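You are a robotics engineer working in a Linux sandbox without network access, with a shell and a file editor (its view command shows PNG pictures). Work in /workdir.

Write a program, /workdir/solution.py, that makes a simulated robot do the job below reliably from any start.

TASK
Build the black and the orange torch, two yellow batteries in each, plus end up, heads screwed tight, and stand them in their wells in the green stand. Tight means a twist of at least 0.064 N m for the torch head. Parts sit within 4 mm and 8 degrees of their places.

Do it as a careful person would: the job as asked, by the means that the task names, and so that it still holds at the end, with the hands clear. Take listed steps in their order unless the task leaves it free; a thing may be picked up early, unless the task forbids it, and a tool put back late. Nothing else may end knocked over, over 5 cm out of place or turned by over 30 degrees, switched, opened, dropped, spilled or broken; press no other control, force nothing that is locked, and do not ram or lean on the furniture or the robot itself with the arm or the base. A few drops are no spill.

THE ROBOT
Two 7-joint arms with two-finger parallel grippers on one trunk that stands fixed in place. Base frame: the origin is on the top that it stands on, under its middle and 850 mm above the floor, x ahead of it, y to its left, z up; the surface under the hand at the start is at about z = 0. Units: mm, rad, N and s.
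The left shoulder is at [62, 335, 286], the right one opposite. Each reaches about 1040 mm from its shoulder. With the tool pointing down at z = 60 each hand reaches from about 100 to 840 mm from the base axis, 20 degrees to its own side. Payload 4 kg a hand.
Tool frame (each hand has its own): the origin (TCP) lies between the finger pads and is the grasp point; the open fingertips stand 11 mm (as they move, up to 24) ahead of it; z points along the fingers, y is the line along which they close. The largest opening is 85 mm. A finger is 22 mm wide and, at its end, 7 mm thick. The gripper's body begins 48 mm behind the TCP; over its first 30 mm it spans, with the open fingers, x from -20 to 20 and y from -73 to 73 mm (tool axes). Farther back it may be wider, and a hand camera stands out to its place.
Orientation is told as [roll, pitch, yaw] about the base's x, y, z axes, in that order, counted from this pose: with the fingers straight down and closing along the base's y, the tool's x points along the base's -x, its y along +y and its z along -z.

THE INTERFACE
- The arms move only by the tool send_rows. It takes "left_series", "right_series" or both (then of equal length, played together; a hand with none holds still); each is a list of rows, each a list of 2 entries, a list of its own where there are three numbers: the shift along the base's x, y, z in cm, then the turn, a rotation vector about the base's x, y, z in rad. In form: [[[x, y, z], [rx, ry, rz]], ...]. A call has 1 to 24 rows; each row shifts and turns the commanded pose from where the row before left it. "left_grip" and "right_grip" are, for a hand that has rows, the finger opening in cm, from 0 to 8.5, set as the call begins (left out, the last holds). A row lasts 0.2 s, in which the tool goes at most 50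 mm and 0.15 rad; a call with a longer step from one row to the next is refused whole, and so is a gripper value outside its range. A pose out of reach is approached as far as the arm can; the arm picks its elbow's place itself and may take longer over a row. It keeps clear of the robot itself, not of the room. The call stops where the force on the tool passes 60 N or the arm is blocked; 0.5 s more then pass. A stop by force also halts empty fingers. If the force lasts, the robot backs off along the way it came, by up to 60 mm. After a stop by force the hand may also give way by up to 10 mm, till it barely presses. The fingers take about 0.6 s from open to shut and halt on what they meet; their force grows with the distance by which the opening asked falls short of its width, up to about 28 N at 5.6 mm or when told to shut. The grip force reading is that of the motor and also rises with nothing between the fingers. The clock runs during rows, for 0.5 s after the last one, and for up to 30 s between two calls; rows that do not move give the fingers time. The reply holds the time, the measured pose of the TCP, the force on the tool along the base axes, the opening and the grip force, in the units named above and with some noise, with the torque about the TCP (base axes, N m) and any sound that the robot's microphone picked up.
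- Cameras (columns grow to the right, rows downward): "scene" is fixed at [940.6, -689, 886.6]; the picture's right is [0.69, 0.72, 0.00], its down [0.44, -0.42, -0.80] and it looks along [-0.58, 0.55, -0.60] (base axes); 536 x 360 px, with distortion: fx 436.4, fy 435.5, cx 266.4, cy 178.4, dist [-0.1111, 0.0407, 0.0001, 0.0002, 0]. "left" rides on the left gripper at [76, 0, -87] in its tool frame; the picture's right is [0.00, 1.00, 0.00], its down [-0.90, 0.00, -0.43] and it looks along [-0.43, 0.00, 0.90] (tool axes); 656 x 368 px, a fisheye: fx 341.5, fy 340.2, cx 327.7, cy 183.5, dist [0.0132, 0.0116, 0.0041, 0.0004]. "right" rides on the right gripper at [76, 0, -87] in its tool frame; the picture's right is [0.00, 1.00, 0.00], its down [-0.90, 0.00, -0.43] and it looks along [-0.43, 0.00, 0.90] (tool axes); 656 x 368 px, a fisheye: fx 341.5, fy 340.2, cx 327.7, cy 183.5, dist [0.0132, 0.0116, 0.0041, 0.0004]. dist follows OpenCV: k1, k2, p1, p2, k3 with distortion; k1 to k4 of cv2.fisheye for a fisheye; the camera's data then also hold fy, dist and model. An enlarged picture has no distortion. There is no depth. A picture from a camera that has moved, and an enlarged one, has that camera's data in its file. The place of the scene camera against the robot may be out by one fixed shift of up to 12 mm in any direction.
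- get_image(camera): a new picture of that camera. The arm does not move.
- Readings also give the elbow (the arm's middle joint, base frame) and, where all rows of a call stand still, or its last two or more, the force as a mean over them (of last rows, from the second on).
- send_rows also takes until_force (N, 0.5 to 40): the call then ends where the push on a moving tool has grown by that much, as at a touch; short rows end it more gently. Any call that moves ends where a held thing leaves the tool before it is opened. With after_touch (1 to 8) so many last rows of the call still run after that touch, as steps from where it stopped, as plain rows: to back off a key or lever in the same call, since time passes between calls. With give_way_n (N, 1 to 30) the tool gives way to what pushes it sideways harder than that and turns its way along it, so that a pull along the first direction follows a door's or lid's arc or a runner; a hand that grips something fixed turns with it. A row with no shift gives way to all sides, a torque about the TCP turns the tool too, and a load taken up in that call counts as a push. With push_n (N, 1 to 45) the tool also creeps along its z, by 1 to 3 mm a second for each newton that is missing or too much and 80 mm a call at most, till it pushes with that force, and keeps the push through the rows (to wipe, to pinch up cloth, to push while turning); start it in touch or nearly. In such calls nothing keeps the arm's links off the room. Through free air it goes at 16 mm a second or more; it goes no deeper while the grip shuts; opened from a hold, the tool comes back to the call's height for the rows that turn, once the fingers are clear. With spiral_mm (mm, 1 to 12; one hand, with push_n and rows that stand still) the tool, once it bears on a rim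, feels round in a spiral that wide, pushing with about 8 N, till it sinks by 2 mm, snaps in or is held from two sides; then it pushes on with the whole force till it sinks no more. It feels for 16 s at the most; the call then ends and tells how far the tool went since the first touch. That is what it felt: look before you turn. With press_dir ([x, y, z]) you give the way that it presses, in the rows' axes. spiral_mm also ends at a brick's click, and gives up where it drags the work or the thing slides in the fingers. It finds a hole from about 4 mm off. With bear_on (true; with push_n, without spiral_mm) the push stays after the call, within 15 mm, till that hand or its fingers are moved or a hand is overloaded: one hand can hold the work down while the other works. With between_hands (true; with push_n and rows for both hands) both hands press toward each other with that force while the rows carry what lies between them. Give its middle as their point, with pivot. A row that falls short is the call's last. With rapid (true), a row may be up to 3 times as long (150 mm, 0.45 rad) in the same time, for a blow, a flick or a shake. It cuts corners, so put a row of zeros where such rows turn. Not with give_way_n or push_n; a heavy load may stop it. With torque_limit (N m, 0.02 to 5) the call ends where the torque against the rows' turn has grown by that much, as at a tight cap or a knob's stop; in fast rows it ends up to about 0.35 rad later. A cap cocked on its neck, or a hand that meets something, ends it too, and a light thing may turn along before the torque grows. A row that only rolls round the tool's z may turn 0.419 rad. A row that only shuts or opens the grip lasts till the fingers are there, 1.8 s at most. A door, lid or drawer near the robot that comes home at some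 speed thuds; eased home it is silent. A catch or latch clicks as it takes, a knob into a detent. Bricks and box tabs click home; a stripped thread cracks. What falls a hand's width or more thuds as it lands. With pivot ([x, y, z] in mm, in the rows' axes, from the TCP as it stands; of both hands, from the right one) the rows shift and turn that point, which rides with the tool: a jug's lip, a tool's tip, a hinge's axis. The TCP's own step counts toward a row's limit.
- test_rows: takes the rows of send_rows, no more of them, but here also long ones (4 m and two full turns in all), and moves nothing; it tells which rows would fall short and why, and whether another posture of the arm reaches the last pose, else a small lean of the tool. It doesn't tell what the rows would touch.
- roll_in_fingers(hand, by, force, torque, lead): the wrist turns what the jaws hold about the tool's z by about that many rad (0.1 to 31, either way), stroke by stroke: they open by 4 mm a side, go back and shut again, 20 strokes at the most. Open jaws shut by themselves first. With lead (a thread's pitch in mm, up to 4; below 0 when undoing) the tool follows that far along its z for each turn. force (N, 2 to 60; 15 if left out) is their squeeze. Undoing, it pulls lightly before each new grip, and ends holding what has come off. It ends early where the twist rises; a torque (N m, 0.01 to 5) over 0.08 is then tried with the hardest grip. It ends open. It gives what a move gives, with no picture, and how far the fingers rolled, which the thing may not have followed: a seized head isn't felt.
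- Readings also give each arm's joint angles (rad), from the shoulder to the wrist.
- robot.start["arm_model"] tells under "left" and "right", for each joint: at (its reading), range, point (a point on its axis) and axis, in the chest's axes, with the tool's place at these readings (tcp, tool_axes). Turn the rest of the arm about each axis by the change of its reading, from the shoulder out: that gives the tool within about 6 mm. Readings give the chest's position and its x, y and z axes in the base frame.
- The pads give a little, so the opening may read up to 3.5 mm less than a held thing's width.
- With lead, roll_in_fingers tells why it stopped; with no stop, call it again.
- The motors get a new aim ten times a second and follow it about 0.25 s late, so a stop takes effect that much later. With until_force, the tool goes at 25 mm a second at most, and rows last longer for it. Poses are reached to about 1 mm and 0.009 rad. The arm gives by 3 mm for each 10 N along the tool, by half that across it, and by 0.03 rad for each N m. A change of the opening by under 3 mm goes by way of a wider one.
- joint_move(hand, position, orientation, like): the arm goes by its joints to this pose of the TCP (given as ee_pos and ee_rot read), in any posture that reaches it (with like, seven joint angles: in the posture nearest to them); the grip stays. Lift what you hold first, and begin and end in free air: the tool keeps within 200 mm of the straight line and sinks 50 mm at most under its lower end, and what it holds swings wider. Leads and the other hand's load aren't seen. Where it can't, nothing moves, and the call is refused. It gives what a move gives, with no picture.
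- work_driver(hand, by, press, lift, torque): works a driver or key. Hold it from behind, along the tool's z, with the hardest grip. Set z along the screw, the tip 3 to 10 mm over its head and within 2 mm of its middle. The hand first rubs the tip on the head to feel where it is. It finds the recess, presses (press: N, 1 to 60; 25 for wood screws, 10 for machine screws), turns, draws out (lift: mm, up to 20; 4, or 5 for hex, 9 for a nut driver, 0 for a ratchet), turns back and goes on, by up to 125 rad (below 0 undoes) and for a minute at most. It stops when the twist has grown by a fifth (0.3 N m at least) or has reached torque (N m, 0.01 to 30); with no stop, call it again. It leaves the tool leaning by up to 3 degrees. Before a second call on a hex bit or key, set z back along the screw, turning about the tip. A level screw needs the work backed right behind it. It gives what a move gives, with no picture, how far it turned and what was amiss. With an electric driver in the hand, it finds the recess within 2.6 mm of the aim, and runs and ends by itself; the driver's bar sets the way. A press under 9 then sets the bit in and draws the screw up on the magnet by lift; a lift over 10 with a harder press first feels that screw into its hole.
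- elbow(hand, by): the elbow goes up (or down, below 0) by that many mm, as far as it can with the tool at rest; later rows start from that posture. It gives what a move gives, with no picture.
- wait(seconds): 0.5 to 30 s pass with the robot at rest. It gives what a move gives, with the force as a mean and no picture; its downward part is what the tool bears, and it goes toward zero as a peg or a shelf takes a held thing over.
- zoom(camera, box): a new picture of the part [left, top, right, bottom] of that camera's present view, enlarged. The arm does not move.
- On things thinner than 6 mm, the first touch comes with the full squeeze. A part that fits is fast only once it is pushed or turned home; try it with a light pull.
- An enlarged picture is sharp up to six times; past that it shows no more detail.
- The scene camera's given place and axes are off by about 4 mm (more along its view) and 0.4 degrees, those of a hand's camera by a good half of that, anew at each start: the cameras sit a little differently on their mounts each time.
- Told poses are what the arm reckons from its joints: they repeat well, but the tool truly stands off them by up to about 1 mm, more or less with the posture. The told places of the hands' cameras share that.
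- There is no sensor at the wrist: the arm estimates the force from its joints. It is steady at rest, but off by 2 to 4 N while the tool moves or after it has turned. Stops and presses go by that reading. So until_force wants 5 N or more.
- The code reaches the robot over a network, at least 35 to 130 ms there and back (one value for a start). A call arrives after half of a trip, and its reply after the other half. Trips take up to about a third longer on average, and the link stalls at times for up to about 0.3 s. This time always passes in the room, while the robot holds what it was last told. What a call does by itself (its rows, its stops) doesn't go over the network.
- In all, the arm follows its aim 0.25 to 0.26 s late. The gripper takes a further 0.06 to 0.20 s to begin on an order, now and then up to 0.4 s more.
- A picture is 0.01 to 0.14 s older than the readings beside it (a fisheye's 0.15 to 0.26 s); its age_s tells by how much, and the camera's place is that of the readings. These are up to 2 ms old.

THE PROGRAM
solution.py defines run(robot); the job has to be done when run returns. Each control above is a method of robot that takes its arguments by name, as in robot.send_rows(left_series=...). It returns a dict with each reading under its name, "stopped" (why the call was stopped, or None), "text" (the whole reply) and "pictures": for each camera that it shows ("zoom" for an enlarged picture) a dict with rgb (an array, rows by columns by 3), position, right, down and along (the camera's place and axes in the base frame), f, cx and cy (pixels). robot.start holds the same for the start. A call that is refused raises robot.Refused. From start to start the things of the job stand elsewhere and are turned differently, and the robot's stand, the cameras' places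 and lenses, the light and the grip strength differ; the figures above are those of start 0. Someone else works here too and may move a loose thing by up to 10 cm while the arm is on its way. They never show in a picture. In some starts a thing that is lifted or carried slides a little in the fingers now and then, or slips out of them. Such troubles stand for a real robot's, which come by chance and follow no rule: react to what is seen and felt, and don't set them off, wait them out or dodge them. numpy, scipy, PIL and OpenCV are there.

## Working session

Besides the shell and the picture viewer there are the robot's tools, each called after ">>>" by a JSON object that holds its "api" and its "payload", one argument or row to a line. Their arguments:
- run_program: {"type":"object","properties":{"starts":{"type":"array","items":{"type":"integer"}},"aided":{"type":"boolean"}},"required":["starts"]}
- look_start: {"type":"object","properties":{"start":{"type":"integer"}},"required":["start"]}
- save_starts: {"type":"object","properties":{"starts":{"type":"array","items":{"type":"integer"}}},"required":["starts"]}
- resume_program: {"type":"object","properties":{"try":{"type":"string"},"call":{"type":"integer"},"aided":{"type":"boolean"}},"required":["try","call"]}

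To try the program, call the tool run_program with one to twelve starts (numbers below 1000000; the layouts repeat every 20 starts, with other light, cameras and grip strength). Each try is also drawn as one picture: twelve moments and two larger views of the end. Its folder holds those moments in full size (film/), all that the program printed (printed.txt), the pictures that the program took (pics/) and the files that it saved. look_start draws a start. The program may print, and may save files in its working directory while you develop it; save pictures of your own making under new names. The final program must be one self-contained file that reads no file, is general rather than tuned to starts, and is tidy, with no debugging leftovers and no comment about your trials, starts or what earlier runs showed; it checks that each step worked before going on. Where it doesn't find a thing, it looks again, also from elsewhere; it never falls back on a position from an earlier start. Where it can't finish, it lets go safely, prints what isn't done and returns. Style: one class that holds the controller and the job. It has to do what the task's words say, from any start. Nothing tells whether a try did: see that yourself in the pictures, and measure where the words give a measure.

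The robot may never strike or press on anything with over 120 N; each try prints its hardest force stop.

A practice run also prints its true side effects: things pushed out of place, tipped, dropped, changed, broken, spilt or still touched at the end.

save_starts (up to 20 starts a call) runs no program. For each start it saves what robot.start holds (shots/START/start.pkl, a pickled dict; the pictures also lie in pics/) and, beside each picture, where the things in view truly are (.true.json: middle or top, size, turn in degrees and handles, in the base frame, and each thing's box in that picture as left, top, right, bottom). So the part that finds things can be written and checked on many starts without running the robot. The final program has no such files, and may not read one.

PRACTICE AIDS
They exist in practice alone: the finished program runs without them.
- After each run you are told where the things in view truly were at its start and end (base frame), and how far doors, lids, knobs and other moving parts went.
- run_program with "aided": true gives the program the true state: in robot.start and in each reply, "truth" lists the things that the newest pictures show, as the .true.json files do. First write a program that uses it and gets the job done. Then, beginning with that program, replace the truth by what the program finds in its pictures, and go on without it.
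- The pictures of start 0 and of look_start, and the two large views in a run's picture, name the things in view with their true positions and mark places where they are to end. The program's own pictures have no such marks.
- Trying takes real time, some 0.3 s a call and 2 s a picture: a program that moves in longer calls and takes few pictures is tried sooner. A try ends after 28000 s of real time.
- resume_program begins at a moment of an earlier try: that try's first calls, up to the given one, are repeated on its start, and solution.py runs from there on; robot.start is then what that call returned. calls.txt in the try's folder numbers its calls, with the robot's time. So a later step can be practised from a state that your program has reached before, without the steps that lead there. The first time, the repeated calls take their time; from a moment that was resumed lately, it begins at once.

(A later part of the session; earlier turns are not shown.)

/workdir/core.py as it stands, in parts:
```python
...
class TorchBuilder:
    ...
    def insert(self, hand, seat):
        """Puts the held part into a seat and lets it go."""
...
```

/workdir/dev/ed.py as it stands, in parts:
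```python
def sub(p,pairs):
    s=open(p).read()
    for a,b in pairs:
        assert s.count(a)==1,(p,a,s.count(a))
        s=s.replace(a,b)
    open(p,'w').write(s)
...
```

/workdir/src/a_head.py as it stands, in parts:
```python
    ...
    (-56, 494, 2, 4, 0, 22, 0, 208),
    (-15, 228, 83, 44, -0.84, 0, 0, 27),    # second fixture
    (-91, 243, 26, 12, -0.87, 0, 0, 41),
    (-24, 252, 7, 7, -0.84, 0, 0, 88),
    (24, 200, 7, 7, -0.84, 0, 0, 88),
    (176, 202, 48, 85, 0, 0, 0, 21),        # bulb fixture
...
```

```bash
cd /workdir; sed -n 1,250p src/e_job.py
```

```text
    # Handling

    @staticmethod
    def off_floor(part, positions, axes, width):
        """The positions, raised as needed to keep the fingers off what a part rests on."""
        floor = max(part.middle[2] - (part.radius if part.lying else part.length / 2), 0)
        lowest = positions[:, 2] + fingertip(width) * axes[:, 2, 2] - np.abs(axes[:, 2, :2]) @ [11, width / 2 + 12]
        return positions + np.outer(np.maximum(floor + 2.5 - lowest, 0), UP)

    def side_grasps(self, part, tilts):
        """Grasps all round a part near its top: positions, axes, ways out, tilts against the part's axis, and the width.

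        With a tilt above zero the camera sees the part more from the side.
        """
        tilt, toward = np.repeat(tilts, 24)[:, None], np.tile(around(part.axis, 24), (len(tilts), 1))
        axes = frame(-part.axis * np.cos(tilt) - toward * np.sin(tilt), toward * np.cos(tilt) - part.axis * np.sin(tilt))
        fair = (axes[:, 2, 2] < -0.4) & (np.abs(axes[:, 2, 1]) < 0.28)
        axes, tilt, width = axes[fair], tilt[fair], 2 * part.radius
        positions = part.top - (FINGER_REACH - fingertip(width) * np.cos(tilt) - 11 * np.abs(np.sin(tilt))) * part.axis
        ways_out = 0 * positions + (part.axis if part.sunk else UP)
        return self.off_floor(part, positions, axes, width), axes, ways_out, tilt[:, 0], width

    def end_grasps(self, part):
        """Such grasps by the two ends of a lying part, with their tilts about its axis."""
        tilt = np.radians(np.tile(np.arange(-60, 61, 15), 2))
        ways_out = turn(np.outer(tilt, part.axis)) @ UP
        axes = frame(-ways_out, np.cross(np.outer(np.repeat([-1, 1], len(tilt) // 2), part.axis), ways_out))
        positions = part.middle + (fingertip(part.length) - 8) * ways_out
        return self.off_floor(part, positions, axes, part.length), axes, ways_out, tilt, part.length

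    @staticmethod
    def takings(hold):
        """The axes, in the frame of the tool that holds a part, with which the other hand can take it by its top."""
        axes, holder = frame(-hold.axis, around(hold.axis, 4)), hand_spheres(hold.widths[0])
        gaps = [sphere_gaps(placed(hand_spheres(2 * hold.radius + play), np.tile(hold.top + back * hold.axis, (4, 1)), axes), holder)
                for play, back in ((0, 0), (22, 0), (22, 30))]
        return axes[(np.min(gaps, axis=0) > 2) & (not hold.by_ends)]

    def clear_grasps(self, part, hands, tilts):
        """All grasps for which there is room, each with a cost and its tilt, the cheapest first."""
        kinds = [self.side_grasps(part, tilts), self.side_grasps(part.reversed, tilts)]
        if part.lying and part.length > 100:
            kinds.append(self.side_grasps(replace(part.reversed, top=part.foot + 30 * part.axis), np.radians([-90, 90])))
        elif part.lying:
            kinds.append(self.end_grasps(part))
        options = []
        for hand in hands:
            for kind, (positions, axes, ways_out, tilt, width) in enumerate(kinds):
                costs = np.minimum(np.abs(tilt) * 4, 5) + self.effort(hand, positions, axes)
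                costs += 15 * np.abs(axes[:, 2, 1]) * part.lying + 3 * ((tilt < -0.4) | (tilt > 1.1)) * (kind == 0)
                for vain in part.vain_axes:
                    costs += 5 * (np.abs(axes[:, :, 1] @ vain[:, 1]) > 0.9) + 5 * (np.sum(axes * vain, axis=(1, 2)) > 2.75)
                for play in (20.0, 11.0, 6.0):
                    gaps = [self.room(hand, positions + rise * ways_out, axes, width + play, [part])
                            for rise in (0, 15, max(70, part.sunk + 35))]
                    total = costs + 40 / play + np.maximum(20 - np.minimum(gaps[1], gaps[2] - 10), 0) / 4
                    total += np.clip(4 - gaps[0], 0, 4) * (not part.lying)
                    options += [(total[i], abs(tilt[i]), Grasp(hand, positions[i], axes[i], ways_out[i], width + play, kind == 0))
                                for i in np.flatnonzero(np.min(gaps, axis=0) > 0.5)]
        return sorted(options, key=lambda option: option[0])

    def plan_grasp(self, part, seat, hands=HANDS, tilts=np.radians(np.arange(-90, 91, 15))):
        """The best grasp: if it may be, one by the top with which the hand can take the part straight to the seat.

        Next come those from which it is stood up anew or passes to the other hand, last those that only move it.
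        """
        axial = replace(part, top=np.zeros(3), axis=-UP, key=None)
        onward = {hand: self.seat_poses(OTHER[hand], axial, seat)[2].min() if seat else np.inf for hand in hands}
        least, best = np.inf, None
        for cost, tilt, grasp in self.clear_grasps(part, hands, tilts):
            if cost > least:
                break
            hold = part.gripped(grasp.position, grasp.axes)
            if not grasp.direct:
                cost += 4 + min(onward[grasp.hand], 8) if len(self.takings(hold)) else 25
            elif seat:
                further = self.seat_poses(grasp.hand, hold, seat)[2].min()
                grasp.direct = bool(np.isfinite(further))
                cost += further if grasp.direct else 8 if tilt < 1.1 or part.length > 100 else 25
            if cost < least:
                least, best = cost, grasp
        if best is None:
            raise Trouble(f'no hand can grip the {part}')
        return best

    def seat_poses(self, hand, hold, seat):
        """Tool poses that bring the held part's foot to the mouth of a seat, and their costs (inf: it can't be)."""
        keys = around(seat.axis, 24) if seat.key is None or hold.key is None else seat.key[None]
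        positions, axes = hold.tool_poses(seat.top + hold.length * seat.axis, seat.axis, keys)
        opening = 2 * hold.radius + 16
        things = [part for part in self.parts if part.top is not None and norm(part.top - seat.top) < 10]
        gaps = [self.room(hand, positions - depth * seat.axis, axes, opening, things)
                for depth in (seat.depth - (14 if seat.outline else 3), -40)]
        costs = self.strain(hand, positions + 40 * seat.axis, axes) + np.maximum(30 - gaps[1], 0) / 10
        return positions, axes, np.where(np.min(gaps, axis=0) > 6, costs, np.inf)

    def approach(self, part, seat, **limits):
        """Sets the open fingers of a fitting hand about a part. Returns the grasp."""
        if part.top is None:
            self.search([part])
        if part.lying:
            self.examine_end(part)
        try:
            grasp = self.plan_grasp(part, seat, **limits)
        except Trouble:
            if not part.sunk:
                part.missed.append(part.middle)
                part.lose()
            raise
        hand = grasp.hand
        self.park(OTHER[hand])
        self.grip(hand, grasp.opening)
        try:
            self.hover(hand, grasp.position + 70 * grasp.way_out, grasp.axes, part.outline, part.top, part.axis)
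            self.examine(hand, part)
            self.park(OTHER[hand])
            grasp = self.plan_grasp(part, seat, hands=[hand], **limits)
            above = grasp.position + (2 * part.radius + 8 if part.lying else FINGER_REACH + 9) * grasp.way_out
            self.grip(hand, grasp.opening)
            self.go(hand, above, grasp.axes)
            self.settle(hand, above, grasp.axes, grasp.way_out)
            stopped = all(self.line(hand, grasp.position, grasp.axes, step=4, until_force=7) for _ in range(2))
            if stopped and norm(self.position(hand) - grasp.position) > 3:
                self.move(hand, above + 20 * grasp.way_out)
                raise Trouble(f'the {hand} hand met something beside the {part}')
        except Trouble:
            part.vain_axes += [grasp.axes] * (part.top is not None)
            raise
        return grasp

    def take(self, hand, part, pose):
        """Shuts the fingers on a part at this pose. Returns whether they hold it."""
        opening = self.opening(hand)
        self.grip(hand, 0)
        hold = pose.gripped(self.position(hand), self.axes(hand))
        if not hold.widths[0] - 6 < self.opening(hand) < hold.widths[1] + 3:
            self.grip(hand, opening)
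            return False
        if not hold.by_ends:
            hold.top, hold.axis = hold.top * [1, 0, 1], unit(hold.axis * [1, 0, 1])
        self.held[hand], self.hold[hand] = part, hold
        return True

    def pick(self, part, seat):
        grasp = self.approach(part, seat)
        hand, self.taken_by[grasp.hand] = grasp.hand, grasp
        held = self.take(hand, part, part)
        self.shift(hand, (part.sunk + 35) * grasp.way_out, step=12)
        if not held:
            raise Trouble(f'the {hand} hand missed the {part}')
        if part.lying and not self.hold[hand].by_ends:
            self.gauge(hand)

    def meeting(self, giver):
        """Poses of both hands at which the part that one holds can pass to the other."""
        taker, hold = OTHER[giver], self.hold[giver]
        tops = np.array([[x, y, z] for x in (260.0, 320, 380) for y in (-70, 0, 70) for z in (190, 260, 330)])
        directions = unit([[x, SIDE[taker], z] for x in (-0.6, -0.3, 0, 0.3, 0.6) for z in (-0.5, 0, 0.5)])
        poses = [(*hold.tool_poses(top, axis, around(axis, 12)), np.tile(top, (12, 1)), np.tile(axis, (12, 1)))
                 for top in tops for axis in directions]
        takings = self.takings(hold)
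        positions, axes, tops, directions = (np.concatenate(column * len(takings)) for column in zip(*poses))
        taking = axes @ np.repeat(takings, len(axes) // len(takings), axis=0)
        stops = [(giver, positions, axes), (giver, positions - 80 * axes[:, :, 2], axes), (taker, tops, taking),
                 (taker, tops + 90 * directions, taking)]
        ease = np.min([np.minimum(self.reach_margin(*stop), 100 * (ROLL_LIMIT - np.abs(self.roll(*stop))))
                       for stop in stops], axis=0)
        best = np.argsort(tops[:, 2] / 30 + 6 * angle(axes[:, :, 2], -UP) - np.minimum(ease, 35))[:200]
        gaps = np.min([self.room(hand, p[best], a[best], 65) for hand, p, a in stops], axis=0)
        if gaps.max() < 15:
            raise Trouble('the hands cannot meet')
        index = best[np.argmax(gaps >= min(30, gaps.max()))]
        return positions[index], axes[index], taking[index]

    def hand_over(self, giver):
        """Passes a part that is held by its foot to the other hand, which takes it by its top."""
        taker, part = OTHER[giver], self.held[giver]
        position, axes, taking = self.meeting(giver)
        self.park(taker)
        self.go(giver, position, axes)
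        self.grip(taker, 2 * part.radius + 22)
        pose = self.load(giver)
        self.go(taker, pose.top + 170 * pose.axis, taking)
        try:
            self.move(taker, pose.top + 65 * pose.axis, taking)
            self.check_hold(giver)
            fingers = placed(hand_spheres(self.opening(giver)), self.position(giver), self.axes(giver))
            view = dict(self.close_up(taker, pose.top, pose.radius + 22), cover=fingers)
            plane = square_to(pose.axis)
            top = match(view, pose.outline, [(pose.top, pose.axis, grid(*(16 * plane), step=1.2))], 1.2)[1]
            found = fit([view], pose.outline, top, pose.axis, np.vstack([20 * plane, 3 * pose.axis]), 0.06 * plane,
                        reaches=(2.5, 1.5, 0.8, 0.5))
            if found.share < 0.45:
                raise Trouble(f'the {part} does not show in the {giver} hand')
            pose.top, pose.axis = found.top, found.axis
            pose.key = find_tab(view, pose) if part.kind == 'barrel' else None
            taking = frame(-pose.axis, taking[:, 0])
            goal = pose.top - (FINGER_REACH - fingertip(2 * part.radius)) * pose.axis
            self.settle(taker, goal + 32 * pose.axis, taking, pose.axis)
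            self.line(taker, goal, taking, step=4, until_force=7)
            self.check_hold(giver)
            if norm(self.position(taker) - goal) > 4 or not self.take(taker, part, pose):
                raise Trouble(f'the {taker} hand missed the {part}')
        except Trouble:
            self.shift(taker, -110 * self.axes(taker)[:, 2])
            raise
        self.taken_by.pop(taker, None)
        self.release(giver, 22)
        self.shift(giver, -80 * self.axes(giver)[:, 2])
        self.park(giver)

    def depth(self, hand, seat):
        """How deep the foot of the held part is in a seat."""
        return (seat.top - self.load(hand).foot) @ seat.axis

    def lower(self, hand, seat, depth):
        """Lowers the held part gently along a seat's axis, until it is that deep or bears. Returns how deep it is."""
        reached = [self.depth(hand, seat)] * 2
        while self.line(hand, self.position(hand) - (depth - reached[-1]) * seat.axis, step=2, until_force=5):
            reached.append(self.depth(hand, seat))
            if reached[-1] > seat.depth - 2 or reached[-1] < reached[-3 if reached[-1] > 20 else -2] + 1.5:
                break
        return self.depth(hand, seat)

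    def feel_in(self, hand, seat):
        """Feels round on the rim of a seat, pushing lightly, until the held part sinks in."""
        self.call('send_rows', **{hand + '_series': [STILL] * 3}, push_n=4, spiral_mm=4, press_dir=(-seat.axis).tolist())
        self.check_hold(hand)

    def turn_in(self, hand, seat, goal):
        """Turns a barrel whose switch bears on the tube a little to either side, to find the slot. Returns its depth."""
        position, axes, pivot = self.position(hand) + 2.5 * seat.axis, self.axes(hand), self.load(hand).top
        for by in (0.05, -0.05, 0.1, -0.1):
            rotation = turn(by * seat.axis)
            self.move(hand, pivot + rotation @ (position - pivot), rotation @ axes)
            if self.lower(hand, seat, goal) > SWITCH_LEVEL + 5:
                break
        return self.depth(hand, seat)

    def align(self, hand, seat, height):
        """Sets the held part in line with a seat, its foot that high over the mouth."""
        hold = self.hold[hand]
        axes = swing(self.load(hand).axis, seat.axis) @ self.axes(hand)
        if seat.key is not None:
            axes = turn(seat.axis * angle_about(seat.axis, axes @ hold.key, seat.key)) @ axes
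        mouth = seat.top - axes @ hold.foot
        self.go(hand, mouth + 28 * seat.axis, axes)
        self.settle(hand, mouth + height * seat.axis, axes, seat.axis)

    def insert(self, hand, seat):
```

```bash
cd /workdir; sed -n 250,500p src/e_job.py; cat src/f_run.py; cat mk.sh mkdev.sh; cat dev/r0.py
```

```text
    def insert(self, hand, seat):
        """Puts the held part into a seat and lets it go."""
        part = self.held[hand]
        self.park(OTHER[hand])
        positions, axes, costs = self.seat_poses(hand, self.hold[hand], seat)
        best = np.argmin(costs + self.effort(hand, positions, axes))
        self.hover(hand, positions[best] + 38 * seat.axis, axes[best], OUTLINES[seat.outline], seat.top, seat.axis)
        if not self.gauge(hand) or (seat.key is not None and self.hold[hand].key is None):
            raise Trouble(f'it does not show how the {part} sits in the hand')
        view = dict(self.close_up(hand, seat.top, 36), cover=self.load(hand).spheres())
        found = fit_standing(view, OUTLINES[seat.outline], seat.top, seat.axis, 4.5)
        if found.share > 0.4:
            seat.top = found.top
        elif dot(unit(view['eye'] - seat.top), seat.axis) > 0.6 and found.count > 60:
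            raise Trouble(f'the {seat.outline} is not where it was')
        self.align(hand, seat, 6)
        goal = seat.depth + 1.5 * seat.firm
        depth = self.lower(hand, seat, goal)
        for _ in range(3):
            if seat.key is not None and abs(depth - SWITCH_LEVEL) < 5:
                depth = self.turn_in(hand, seat, goal)
            elif depth < seat.depth - (1 if seat.firm else 4):
                self.feel_in(hand, seat)
                depth = self.depth(hand, seat)
                if 3 < depth < seat.depth - 2:
                    depth = self.lower(hand, seat, goal)
        if depth < seat.depth - (2.8 if seat.firm else 8):
            self.shift(hand, (depth + 30) * seat.axis, step=12)
            raise Trouble(f'the {part} did not go into the {seat.outline}')
        self.release(hand)
        self.shift(hand, 45 * seat.axis, step=20)

    def free_spots(self, hand, seat, room):
        """The spots of the bench that have that much room round them, the handiest first."""
        spots = grid([240, 0, 0], [0, 330, 0], step=30) + [330, 30, 0]
        probes = np.column_stack([spots, np.zeros(len(spots))])[:, None]
        free = np.minimum(box_gaps(probes, np.vstack([self.boxes, MOUNTS])), sphere_gaps(probes, np.concatenate(self.loose_spheres())))
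        away = sum(norm(aside(spots - place, UP)) for place in [self.position(hand)] + ([seat.top] if seat else []))
        order = np.argsort(away / 8 - np.minimum(free, room + 35))
        return spots[order[free[order] > room]]

    def set_down(self, hand, seat):
        """Stands the held part on a free spot of the bench from which a hand can take it straight to the seat."""
        part = self.held[hand]
        for spot in self.free_spots(hand, seat, 40)[:80]:
            place = Seat(None, spot, UP, 0.0, True)
            positions, axes, costs = self.seat_poses(hand, self.hold[hand], place)
            standing = Part(part.colour, part.kind, spot + part.length * UP)
            try:
                if np.isfinite(costs).any() and (not seat or self.plan_grasp(standing, seat).direct):
                    break
            except Trouble:
                continue
        else:
            raise Trouble(f'there is no room to stand the {part} up')
        self.park(OTHER[hand])
        self.go(hand, positions + 38 * UP, axes, costs + self.effort(hand, positions, axes))
        self.align(hand, place, 8 if self.gauge(hand) else 26)
        self.lower(hand, place, 4)
        standing = self.load(hand)
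        part.top, part.axis, part.key, part.sunk = standing.foot * [1, 1, 0] + part.length * UP, UP, standing.key, 0.0
        self.release(hand, 20)
        self.shift(hand, 45 * UP, step=20)

    def lay_down(self, hand, seat):
        """Puts the held part on a free spot of the bench, to rest there as it did where it was picked up."""
        part, grasp = self.held[hand], self.taken_by[hand]
        spots = self.free_spots(hand, seat, 20 + part.length / 2)[:10]
        middles = np.repeat(spots, 12, axis=0) + (part.middle[2] - self.support(part.middle)) * UP
        turns = turn(np.outer(np.arange(len(middles)) * np.pi / 6, UP))
        positions, axes = middles + turns @ (grasp.position - part.middle), turns @ grasp.axes
        costs = self.effort(hand, positions, axes) + np.arange(len(middles)) / 100
        costs[self.room(hand, positions + 10 * UP, axes, grasp.opening) < 8] = np.inf
        self.park(OTHER[hand])
        best = self.go(hand, positions + 30 * UP, axes, costs)
        self.line(hand, positions[best] - UP, axes[best], step=2, until_force=5)
        part.top, part.axis, part.key = middles[best] + turns[best] @ (part.top - part.middle), turns[best] @ part.axis, None
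        part.vain_axes.append(axes[best])
        self.release(hand, 14)
        self.shift(hand, 45 * UP, step=20)

    def put_down(self, hand, seat=None):
        """Stands the held part on the bench or, if the hand can't, lays it down."""
        part = self.held[hand]
        try:
            if self.by_top(hand):
                return self.set_down(hand, seat)
        except Trouble as trouble:
            if not self.held[hand] or hand not in self.taken_by or part.sunk:
                raise
            print(trouble)
        self.lay_down(hand, seat)

    def can_insert(self, hand, seat):
        """Whether the hand can put what it holds into the seat; a barrel's switch has to show for that."""
        hold = self.hold[hand]
        blind = seat.key is not None and hold.key is None and dot(unit(self.camera[hand]['eye'] - hold.top), hold.axis) < 0.25
        return self.by_top(hand) and not blind and np.isfinite(self.seat_poses(hand, hold, seat)[2]).any()

    def bring(self, part, seat, seated):
        """Takes a part to a seat, turning it over or regripping it as needed, until seated() sees it there."""
        tries, in_doubt = 0, False
        for _ in range(30):
            hand = self.holder(part)
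            try:
                if hand is None and in_doubt:
                    in_doubt = False
                    if seated():
                        return
                elif hand is None:
                    tries = 0
                    self.pick(part, seat)
                elif tries < 2 and self.can_insert(hand, seat):
                    tries, in_doubt = tries + 1, True
                    self.insert(hand, seat)
                elif tries < 2 and not self.by_top(hand) and len(self.takings(self.hold[hand])):
                    tries += 1
                    self.hand_over(hand)
                    tries = 0
                else:
                    in_doubt = False
                    self.put_down(hand, seat)
            except Missing:
                raise
            except Trouble as trouble:
                print(trouble)
        raise Trouble(f'the {part} could not be put into the {seat.outline}')

    # The job

    def survey(self):
        """Finds the furniture and the parts, and works out how the cameras sit."""
        self.find_stand()
        loose = [Part('yellow', 'battery') for _ in range(4)] + [Part('orange', 'barrel'), Part('orange', 'head')]
        barrel = Part('black', 'barrel', self.tube.top + (122 - TUBE_DEPTH) * self.tube.axis, self.tube.axis, sunk=TUBE_DEPTH)
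        self.parts = loose + [barrel, Part('black', 'head', self.nest, -UP)]
        self.search(loose)
        error = self.calibrate('right', 'orange well', self.wells['orange'].top, UP)[0].top - self.wells['orange'].top
        for well in self.wells.values():
            well.top = well.top + error
        found, views = self.calibrate('left', 'black rim', barrel.top, barrel.axis)
        barrel.top, barrel.axis = found.top, found.axis
        tabs = [tab for tab in (find_tab(view, barrel) for view in views) if tab is not None]
        if not tabs:
            raise Trouble("the black barrel's switch is not to be seen")
        self.tube.top, self.tube.axis = found.top - (122 - TUBE_DEPTH) * found.axis, found.axis
        self.tube.key = across(np.median(tabs, axis=0), found.axis)

    def part(self, colour, kind):
        return next(part for part in self.parts if (part.colour, part.kind) == (colour, kind))

    def mount_barrel(self, colour):
        barrel = self.part(colour, 'barrel')
        if not barrel.sunk:
            self.bring(barrel, self.tube, lambda: self.sits(barrel, self.tube, TUBE_DEPTH))

    def load_batteries(self, colour):
        barrel = self.part(colour, 'barrel')
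        for count in (1, 2):
            batteries = [part for part in self.parts if part.kind == 'battery']
            battery = min(batteries, key=lambda part: np.inf if part.top is None else norm(part.top - barrel.top))

            def loaded():
                if self.count_batteries(barrel) == count:
                    return True
                battery.lose(battery.near if battery.top is None else barrel.top)
                return False

            self.bring(battery, Seat(colour + ' rim', barrel.top, barrel.axis, 50 - FINGER_REACH - 3, False), loaded)
            self.parts.remove(battery)

    def fit_head(self, colour):
        barrel, head = self.part(colour, 'barrel'), self.part(colour, 'head')
        rim = Seat(colour + ' rim', barrel.top, barrel.axis, 7.4, True)
        for _ in range(3):
            if not head.sunk:
                self.bring(head, rim, lambda: self.sits(head, rim, rim.depth))
            try:
                self.screw(head, rim)
            except Trouble as trouble:
                print(trouble)
                continue
            self.parts.remove(barrel)
            head.kind, head.top, head.sunk = 'torch', aside(head.top - rim.top, rim.axis) + rim.top + 20 * rim.axis, TUBE_DEPTH
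            return
        raise Trouble(f'the {head} could not be screwed on')

    def screw(self, head, rim):
        """Turns the head until the twist rises after the thread's full turn, and tries that twist once more."""
        hand = self.approach(head, None, tilts=np.zeros(1)).hand
        self.grip(hand, 0)
        for _ in range(5 if self.opening(hand) > 2 * head.radius - 6 else 0):
            reply = self.call('roll_in_fingers', hand=hand, by=7.5, force=20, torque=TWIST, lead=2.6)
            rolled, rose = reply['fingers rolled'], 'twist' in str(reply['stopped'])
            head.turned += rolled
            if rose and head.turned > 4 and rolled < 0.3:
                self.shift(hand, 45 * head.axis, step=20)
                return
            if rose and head.turned <= 4:
                self.call('roll_in_fingers', hand=hand, by=-head.turned - 1, force=20, lead=-2.6)
                head.turned = 0.0
            if head.turned == 0 or not rose:
                self.grip(hand, 0)
                self.feel_in(hand, rim)
        self.grip(hand, 2 * head.radius + 20)
        self.shift(hand, 45 * head.axis, step=20)
        raise Trouble(f'the {head} does not screw tight')

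    def stand(self, colour):
        torch, well = self.part(colour, 'torch'), self.wells[colour]
        self.bring(torch, well, lambda: self.sits(torch, well, well.depth))

    def withdraw(self):
        """Sets down what a hand still holds, and takes both hands clear."""
        for hand in HANDS:
            try:
                if self.held[hand]:
                    self.put_down(hand)
            except Trouble as trouble:
                print(trouble)
        for hand in HANDS:
            try:
                self.park(hand)
            except Trouble as trouble:
                print(trouble)

    def work(self):
        steps = [('find the parts', self.survey, ())]
        for colour in ('black', 'orange'):
            steps += [(f'put the {colour} barrel in the tube', self.mount_barrel, (colour,)),
                      (f'load the {colour} barrel', self.load_batteries, (colour,)),
                      (f'screw on the {colour} head', self.fit_head, (colour,)),
                      (f'stand the {colour} torch in its well', self.stand, (colour,))]
        try:
            while steps:
                steps[0][1](*steps[0][2])
                steps.pop(0)
            print('Both torches are built and stand in their wells.')
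        except Trouble as trouble:
            print(f'Stopped: {trouble}. Not done: ' + '; '.join(step[0] for step in steps) + '.')
        self.withdraw()


def run(robot):
    TorchBuilder(robot).work()
cat src/a_head.py src/b_vision.py src/c_control.py src/d_find.py src/e_job.py > core.py
cat core.py src/f_run.py > final.py
sh mk.sh; cat core.py dev/dbg2.py dev/${1:-r0}.py > solution.py; python3 -c "import solution"
def run(robot):
    b = begin(robot)
    try:
        b.work()
    except Exception:
        print(traceback.format_exc())
    finish()
```

```bash
cd /workdir; cat dev/wire.py; cat dev/ed.py; python3 - <<'E'
import sys; sys.path.insert(0,'dev')
from ed import sub
sub('src/a_head.py',[("(-15, 228, 83, 44, -0.84, 0, 0, 27),","(-17, 226, 83, 44, -0.84, 0, 0, 27),"),("(24, 200, 7, 7, -0.84, 0, 0, 88)","(31, 195, 7, 7, -0.84, 0, 0, 88)"),("(-91, 243, 26, 12, -0.87, 0, 0, 41)","(-89, 244, 24, 12, -0.87, 0, 0, 41)")])
E
sh mk.sh; python3 dev/wire.py "[-20,230,30]" 110 6
```

```text
import sys; sys.path.insert(0,'dev')
from off import *
from mock import OFF
def origin(k): o=OFF[int(k.split('start')[1])%20]; return np.array([395.0+o[0],-225.0+o[1],0])
def wire(v,boxes,O,im,s=1,col=(255,0,0)):
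    for b in boxes:
        c,sn=np.cos(b[4]),np.sin(b[4]); pts=[]
        for (a,d),t0 in zip(((1,1),(-1,1),(-1,-1),(1,-1)),np.arange(4)*np.pi/2):
            for t in np.linspace(t0,t0+np.pi/2,5 if b[5] else 1):
                x,y=a*b[2]+b[5]*np.cos(t),d*b[3]+b[5]*np.sin(t); pts.append((O[0]+b[0]+c*x-sn*y,O[1]+b[1]+sn*x+c*y))
        pts=np.array(pts); segs=[]
        for z in b[6:8]: segs+=[(np.r_[p,z],np.r_[q,z]) for p,q in zip(pts,np.roll(pts,1,0))]
        segs+=[(np.r_[p,b[6]],np.r_[p,b[7]]) for p in pts[::len(pts)//4]]
        for p,q in segs:
            P=np.linspace(p,q,8)
            if ((P-v['eye'])@v['axes'][:,2]).min()<10: continue
            px=project(v,P)*s
            if np.abs(px).max()<1e4: cv2.polylines(im,[np.int32(px*16)],False,col if p[2]==b[7] and q[2]==b[7] else (0,90,255),1,cv2.LINE_AA,4)
    return im
def crop(k,n,centre,half,boxes,size=600):
    """a perspective crop round a bench-frame point"""
    v=Run(k).view(n); O=origin(k); P=O+centre
    ax=frame(P-v['eye'],v['axes'][:,0]); d=norm(P-v['eye']); f=size/2/half*d
    w=dict(eye=v['eye'],axes=ax,f=f,cx=size/2,cy=size/2)
    x,y=np.meshgrid(np.arange(size),np.arange(size)); rays=np.dstack([(x-size/2)/f,(y-size/2)/f,0*x+1])@ax.T
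    px=project(v,v['eye']+rays*d); im=cv2.remap(v['rgb'],px[...,0].astype('f'),px[...,1].astype('f'),cv2.INTER_CUBIC)
    im=(255*(im/255.)**.6).astype(np.uint8); cv2.putText(im,f'{k} {n}',(5,15),0,.5,(255,0,255),1)
    return wire(w,boxes,O,im),w
def best(centre,half,count,runs):
    C=[]
    for k in runs:
        r=Run(k); P=origin(k)+centre
        for n,v in r.views.items():
            if not n or n<55 or 'tcp' not in v: continue
            size=(656,368) if v.get('model')=='fisheye' else (2*v['cx'],2*v['cy'])
            Q=P+half*.7*np.array([[1,0,0],[-1,0,0],[0,1,0],[0,-1,0],[0,0,0]])
            if ((Q-v['eye'])@v['axes'][:,2]).min()<30: continue
            px=project(v,Q)
            if px.min()<0 or (px>size).any() or hidden(v,Q).any(): continue
            C.append((pixels_per_mm(v,P),k,n,unit(v['eye']-P)))
    C.sort(key=lambda c:-c[0]); out=[]
    for c in C:
        if all(angle(c[3],o[3])>.35 for o in out): out.append(c)
    return out[:count]
if __name__=='__main__':
    centre=np.array(eval(sys.argv[1]),float); half=float(sys.argv[2])
    runs=[d.split('/')[-1] for d in glob.glob('/workdir/runs/0*') if glob.glob(d+'/views.pkl') and d.split('/')[-1]>'017']
    B=best(centre,half,int(sys.argv[3]) if len(sys.argv)>3 else 6,runs); print([(k,n,round(s,1)) for s,k,n,_ in B])
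    near=FURNITURE[beside_boxes(centre,FURNITURE)<half]
    sheet([crop(k,n,centre,half,near)[0] for _,k,n,_ in B],3,600)
def sub(p,pairs):
    s=open(p).read()
    for a,b in pairs:
        assert s.count(a)==1,(p,a,s.count(a))
        s=s.replace(a,b)
    open(p,'w').write(s)
def cut(p,a,b,new):
    s=open(p).read(); i=s.index(a); j=s.index(b,i); open(p,'w').write(s[:i]+new+s[j:])
[('018_start57', 100, np.float64(3.6)), ('018_start52', 173, np.float64(1.6)), ('017_start52', 259, np.float64(1.0)), ('018_start57', 96, np.float64(0.9)), ('020_start57', 296, np.float64(0.9)), ('018_start62', 130, np.float64(0.8))]
```

View /workdir/v/m.png

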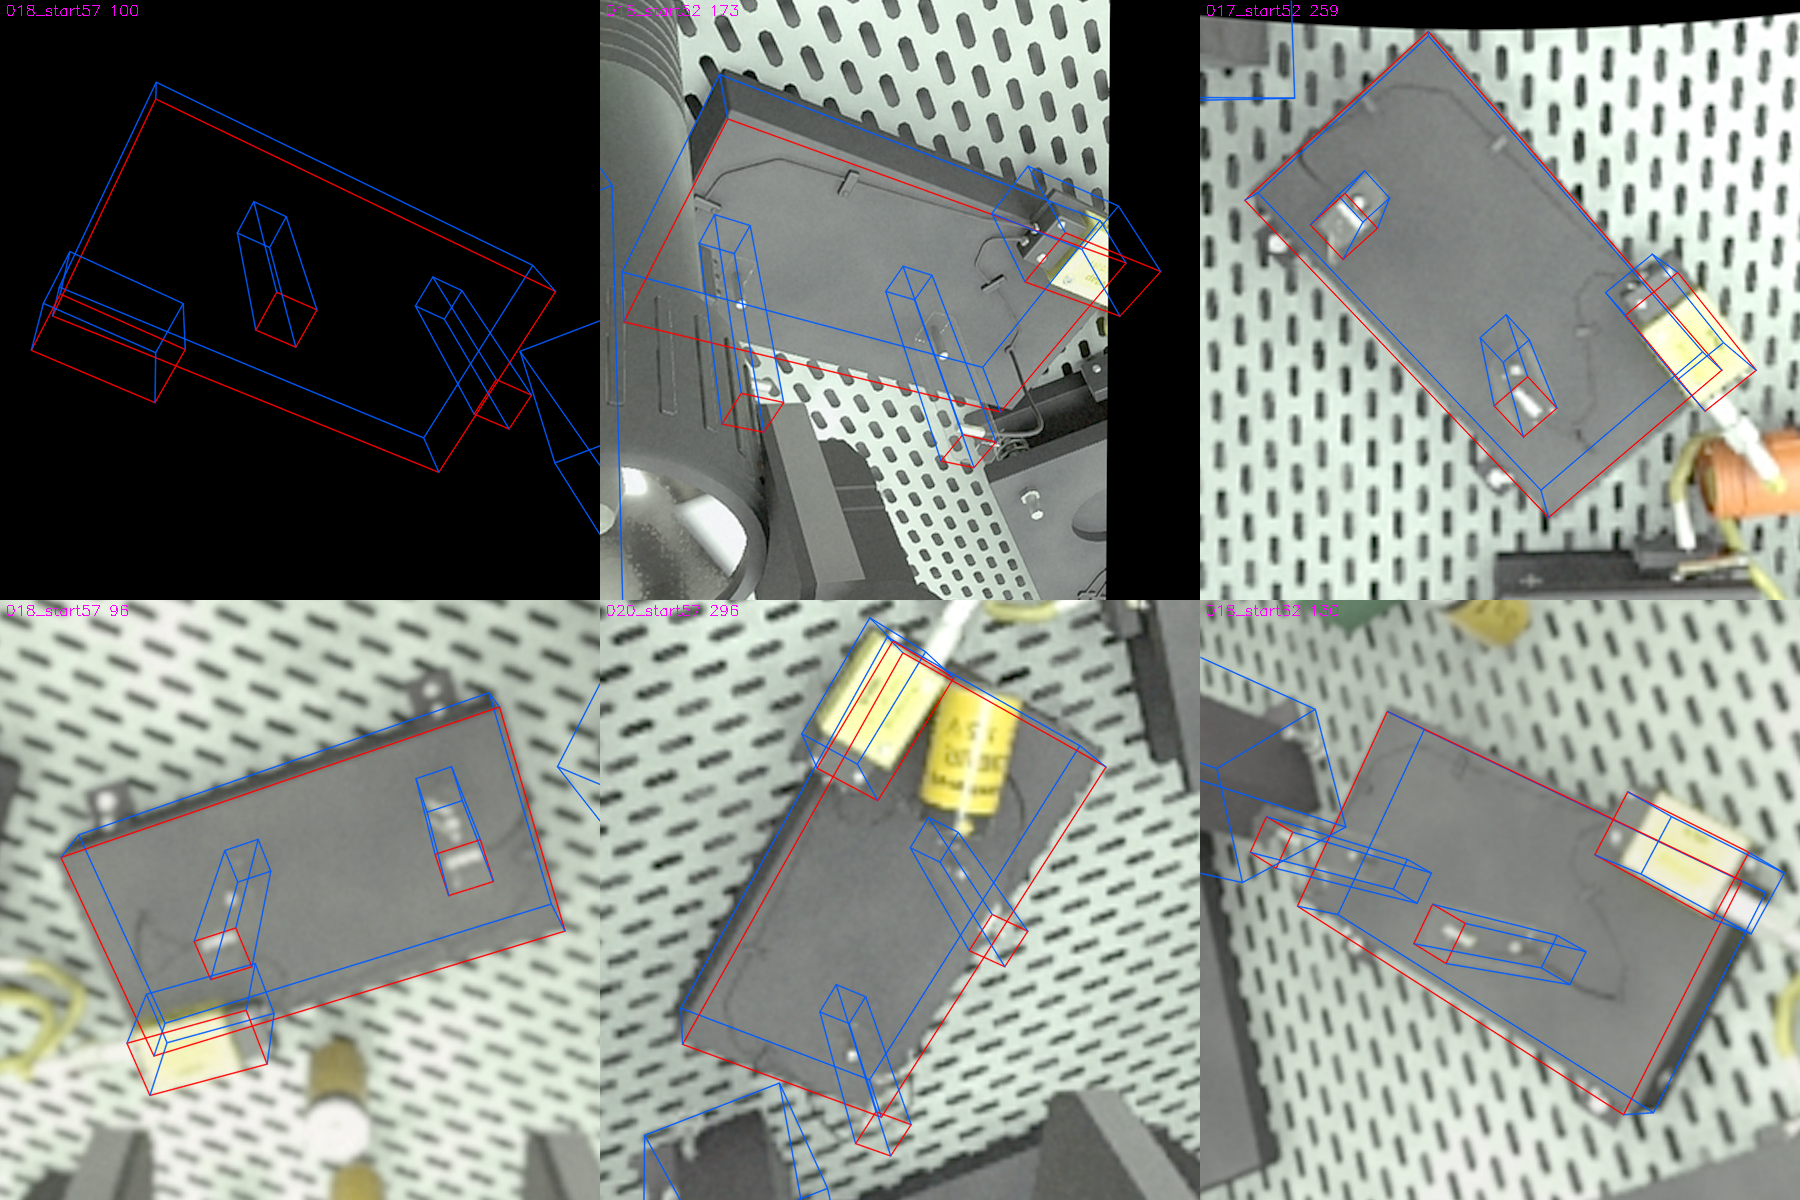

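```bash
cd /workdir; python3 dev/wire.py "[-72,440,40]" 140 6
```

```text
[('020_start57', 302, np.float64(4.5)), ('020_start57', 90, np.float64(4.3)), ('020_start57', 239, np.float64(3.3)), ('017_start52', 231, np.float64(0.9)), ('020_start57', 232, np.float64(0.9)), ('020_start57', 165, np.float64(0.8))]
```

View /workdir/v/m.png

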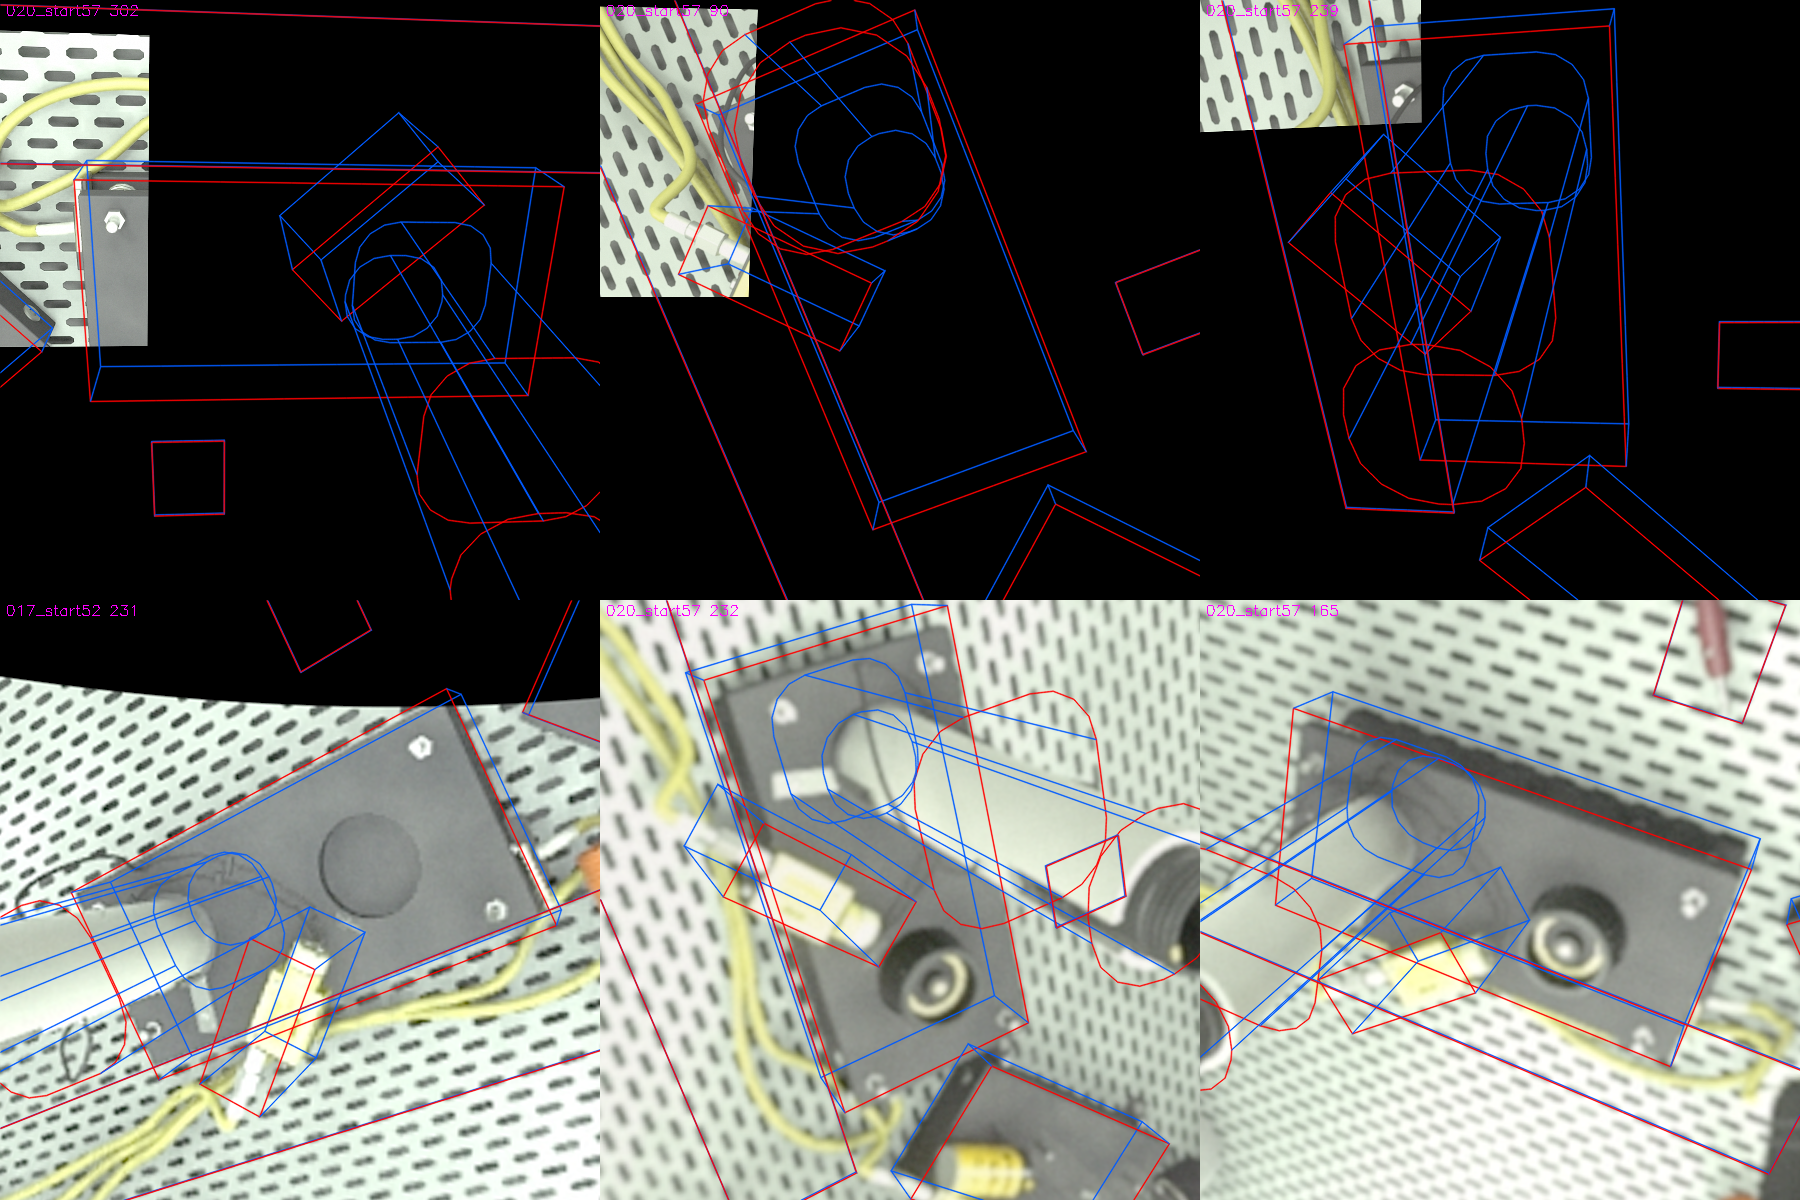

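```bash
cd /workdir; cat dev/dbg2.py; cat dev/off.py; ls runs | tr '\n' ' '; grep -H "slipped" runs/*/log.txt | cut -c1-160
```

```text
# ---- development only ----
import pickle, time as _time, traceback, os
np.set_printoptions(precision=2, suppress=True, linewidth=200)
B = None
class _P(pickle.Pickler):
    def persistent_id(self, o): return o.__name__ if o is Part or o is Seat or o is Grasp else None
class _U(pickle.Unpickler):
    def persistent_load(self, n): return globals()[n]
_print = print; _LOG = []; _SAID = []
def _write(*a):
    if not _LOG: _LOG.append(open('log.txt', 'w'))
    _print(*a, file=_LOG[0], flush=True)
def print(*a):
    _write(*a); _SAID.append(f'#{B.n} ' + ' '.join(map(str, a))[:400])
def log(*a):
    _write(f'#{B.n} t{B.state.get("clock", 0):.0f}', *a)
def draw(view, outline, top, axis, im=None, col=(255, 0, 255)):
    im = view['rgb'].copy() if im is None else im
    for p in contour_in(view, outline, top, axis)[1]:
        cv2.circle(im, (int(p[0] * 16), int(p[1] * 16)), 16, col, -1, cv2.LINE_AA, 4)
    return im
_fit = fit; FITS = []
def fit(views, outline, top, axis, *a, **k):
    f = _fit(views, outline, top, axis, *a, **k)
    name = next(n for n, o in OUTLINES.items() if o is outline)
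    if not B.quiet or f.share > .45:
        log(f'      fit {name} top {f.top} axis {f.axis.round(3)} share {f.share:.2f} n {f.count}')
        B.k += 1; FITS.append((B.n, name, f.top, f.axis, f.share, len(views)))
        im = draw(views[0], outline, f.top, f.axis)
        cv2.putText(im, f'{B.n} {name} {f.share:.2f}', (5, 25), 0, .8, (255, 0, 0), 2)
        cv2.imwrite(f'f{B.n:03d}_{B.k:03d}.jpg', im[..., ::-1])
    return f
class Dev(TorchBuilder):
    n = 0; k = 0; quiet = False; verbose = True; nest_level = 0
    def call(self, control, **a):
        self.n += 1
        try:
            r = super().call(control, **a)
        except Trouble as t:
            log('REFUSED', control, t); raise
        l = self.state
        if 'truth' in r and control in ('zoom', 'get_image'):
            self.truths[self.n] = r['truth']
        if control not in ('zoom', 'get_image'):
            for h in [h for h in HANDS if h + '_series' in a or a.get('hand') == h] or HANDS:
                log(f"        {control[:4]} {h[0]} n{len(a.get(h+'_series',[]))} p{l[h+'_ee_pos']} F{l[h+'_wrist_force']} w{l[h+'_grip_width']} g{l[h+'_grasp_force']} e{norm(self.posture(h,self.position(h),self.axes(h)[:,2])[0]-l[h+'_elbow']):.0f} q{np.round(l[h+'_joint angles'],1).tolist() if len(a.get(h+'_series',[0]*9))>3 else ''}",
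                    {k: v for k, v in a.items() if 'series' not in k and k not in ('hand', 'press_dir', 'position', 'orientation', 'like')} or '', ('STOP ' + l['stopped']) if l['stopped'] else '')
            ex = [x for x in r['text'].split('\n') if not x.startswith(('clock', 'left_', 'right_', 'chest', 'left joints allow', 'right joints allow', 'stopped'))]
            ex = [x for x in ex if not x.startswith('hardest')]
            if ex: log('        >>', ex)
            if any('leant' in x or 'struck' in x for x in ex): print(ex)
        return r
    def make_view(self, camera, picture):
        v = super().make_view(camera, picture)
        self.views[self.n] = {k: x for k, x in v.items() if k not in ('planes', 'rgb')}
        if self.n: cv2.imwrite(f'v{self.n:03d}.png', v['rgb'][..., ::-1])
        return v
    def recognise(self, *a):
        self.quiet = True
        try: return super().recognise(*a)
        finally: self.quiet = False
    def snap(self, tag):
        d = {k: v for k, v in self.__dict__.items() if k not in ('robot', 'views', 'truths')}
        d['state'] = {k: v for k, v in d['state'].items() if k != 'pictures'}
        d['camera'] = {c: {k: x for k, x in v.items() if k != 'planes'} for c, v in d['camera'].items()}
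        with open(f's{self.n:03d}_{tag}.pkl', 'wb') as f: _P(f).dump(d)
def _short(x):
    if isinstance(x, Part): return f'<{x} {x.top} {x.axis}>'
    if isinstance(x, Seat): return f'<seat {x.outline} {x.top}>'
    if isinstance(x, Grasp): return f'<grasp {x.hand} {x.position} z{x.axes[:,2]} x{x.axes[:,0]} o{x.opening} {x.direct}>'
    if isinstance(x, Fit): return f'<fit {x.top} {x.axis.round(3)} {x.share:.2f} m{x.mount.round(4)}>'
    if isinstance(x, (list, tuple)): return '[' + ' '.join(map(_short, x[:8])) + ']'
    if isinstance(x, dict) or callable(x): return '.'
    if isinstance(x, np.ndarray): return str(x) if x.size < 4 else '..'
    return f'{x:.2f}' if isinstance(x, float) else str(x)
def _wrap(name, snap=False):
    inner = getattr(Dev, name)
    def f(self, *a, **k):
        if snap: self.snap(name)
        log(' ' * self.nest_level + name, *map(_short, a)); self.nest_level += 1
        try:
            r = inner(self, *a, **k)
            if r is not None: log(' ' * self.nest_level + '=', _short(r))
            if name == 'gauge': log(' ' * self.nest_level + 'hold', _short(self.hold[a[0]]), self.hold[a[0]].key)
            if name == 'examine': log(' ' * self.nest_level + 'key', a[1].key)
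            if name == 'calibrate': log('camera', self.camera[a[0]]['eye'])
            return r
        finally: self.nest_level -= 1
    setattr(Dev, name, f)
for _n in ('mount_barrel', 'load_batteries', 'fit_head', 'stand', 'bring'): _wrap(_n, True)
for _n in ('spot_wells calibrate search recognise examine confirm sits count_batteries gauge plan_grasp take pick hand_over lower '
           'feel_in insert set_down screw withdraw examine_end turn_in put_down lay_down').split(): _wrap(_n)
_wr = Dev.winding_route
def _winding(self, *a):
    r = _wr(self, *a); log(' ' * self.nest_level + 'winding_route', a[0], a[1], None if r is None else len(r[0])); return r
Dev.winding_route = _winding
def begin(robot, snap=None):
    global B
    Dev.views = {}; Dev.truths = {}
    if snap:
        B = Dev.__new__(Dev); B.__dict__.update(_U(open(snap, 'rb')).load()); B.robot = robot; B.nest_level = 0
        B.state = {**B.state, **robot.start}
    else:
        B = Dev(robot)
    return B
def finish():
    pickle.dump((B.views, B.truths, FITS), open('views.pkl', 'wb'))
    log('END cpu', round(_time.process_time()))
    _print('\n'.join(x[:90] if len(_SAID) > 4 and 'Traceback' not in x else x for x in (_SAID if len(_SAID) < 9 else _SAID[:5] + _SAID[-3:])))
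import sys,pickle,glob; sys.path.insert(0,'/workdir')
from core import *
np.set_printoptions(precision=2,suppress=True,linewidth=200)
class Run:
    def __init__(s,k):
        s.d=glob.glob(f'/workdir/runs/{k}*')[0]; x=pickle.load(open(s.d+'/views.pkl','rb')); s.views,s.truths=x[:2]; s.fits=x[2] if len(x)>2 else []
    def view(s,n):
        rgb=cv2.imread(f'{s.d}/v{n:03d}.png')[...,::-1].copy(); return dict(s.views[n],rgb=rgb,planes=colour_planes(rgb))
def rows(views,outline,top,axis,reach=1.2):
    out=[]
    for row in outline:
        m=[];st=[]
        for v in views:
            if len(contour_in(v,[row],top,axis)[0])==0: continue
            p,n,f,s=edge_points(v,[row],top,axis,reach); m+=list(dot(f-project(v,p),n)/pixels_per_mm(v,top)); st+=list(s)
        m=np.array(m); out.append(f'{row[0]}{row[1]}@{row[2]}: n{len(m)} '+(f'{np.median(m):+.2f} ±{np.median(abs(m-np.median(m))):.2f} s{np.median(st):.2f}' if len(m) else ''))
    return ' | '.join(out)
def draw(view,outline,top,axis,im=None,col=(255,0,255)):
    im=view['rgb'].copy() if im is None else im
    for p in contour_in(view,outline,top,axis)[1]: cv2.circle(im,(int(p[0]*16),int(p[1]*16)),16,col,-1,cv2.LINE_AA,4)
    return im
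def sheet(ims,cols,size=500,name='/workdir/v/m.png'):
    ims=[cv2.resize(i,(size,size*i.shape[0]//i.shape[1]),interpolation=cv2.INTER_AREA) for i in ims]; ims=[np.pad(i,((0,size-i.shape[0]),(0,0),(0,0))) for i in ims]; ims+=[0*ims[0]]*(-len(ims)%cols)
    cv2.imwrite(name,np.vstack([np.hstack(ims[i:i+cols]) for i in range(0,len(ims),cols)])[...,::-1])
013_start21 013_start22 013_start35 014_start40 014_start41 014_start42 014_start43 014_start44 014_start45 014_start46 014_start47 014_start48 014_start49 014_start50 014_start51 015_start50 016_start50 017_start52 017_start53 017_start54 017_start55 017_start56 017_start57 017_start58 017_start59 017_start60 017_start61 017_start64 017_start65 018_start52 018_start55 018_start57 018_start60 018_start62 018_start63 018_start64 018_start66 018_start67 018_start68 018_start69 018_start70 020_start57 020_start62 020_start68 020_start71 020_start72 020_start73 020_start74 020_start75 020_start76 020_start77 020_start78 020_start79 runs/017_start52/log.txt:the orange barrel slipped from the right hand
runs/017_start55/log.txt:the yellow battery slipped from the left hand
runs/017_start60/log.txt:the yellow battery slipped from the left hand
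runs/018_start55/log.txt:the black torch slipped from the left hand
runs/018_start55/log.txt:the orange torch slipped from the left hand
runs/018_start60/log.txt:the yellow battery slipped from the left hand
runs/018_start62/log.txt:the yellow battery slipped from the left hand
runs/018_start63/log.txt:the black torch slipped from the right hand
runs/018_start63/log.txt:the black torch slipped from the right hand
runs/020_start57/log.txt:the yellow battery slipped from the left hand
runs/020_start71/log.txt:the orange barrel slipped from the right hand
runs/020_start71/log.txt:the orange torch slipped from the left hand
runs/020_start73/log.txt:the yellow battery slipped from the right hand
```

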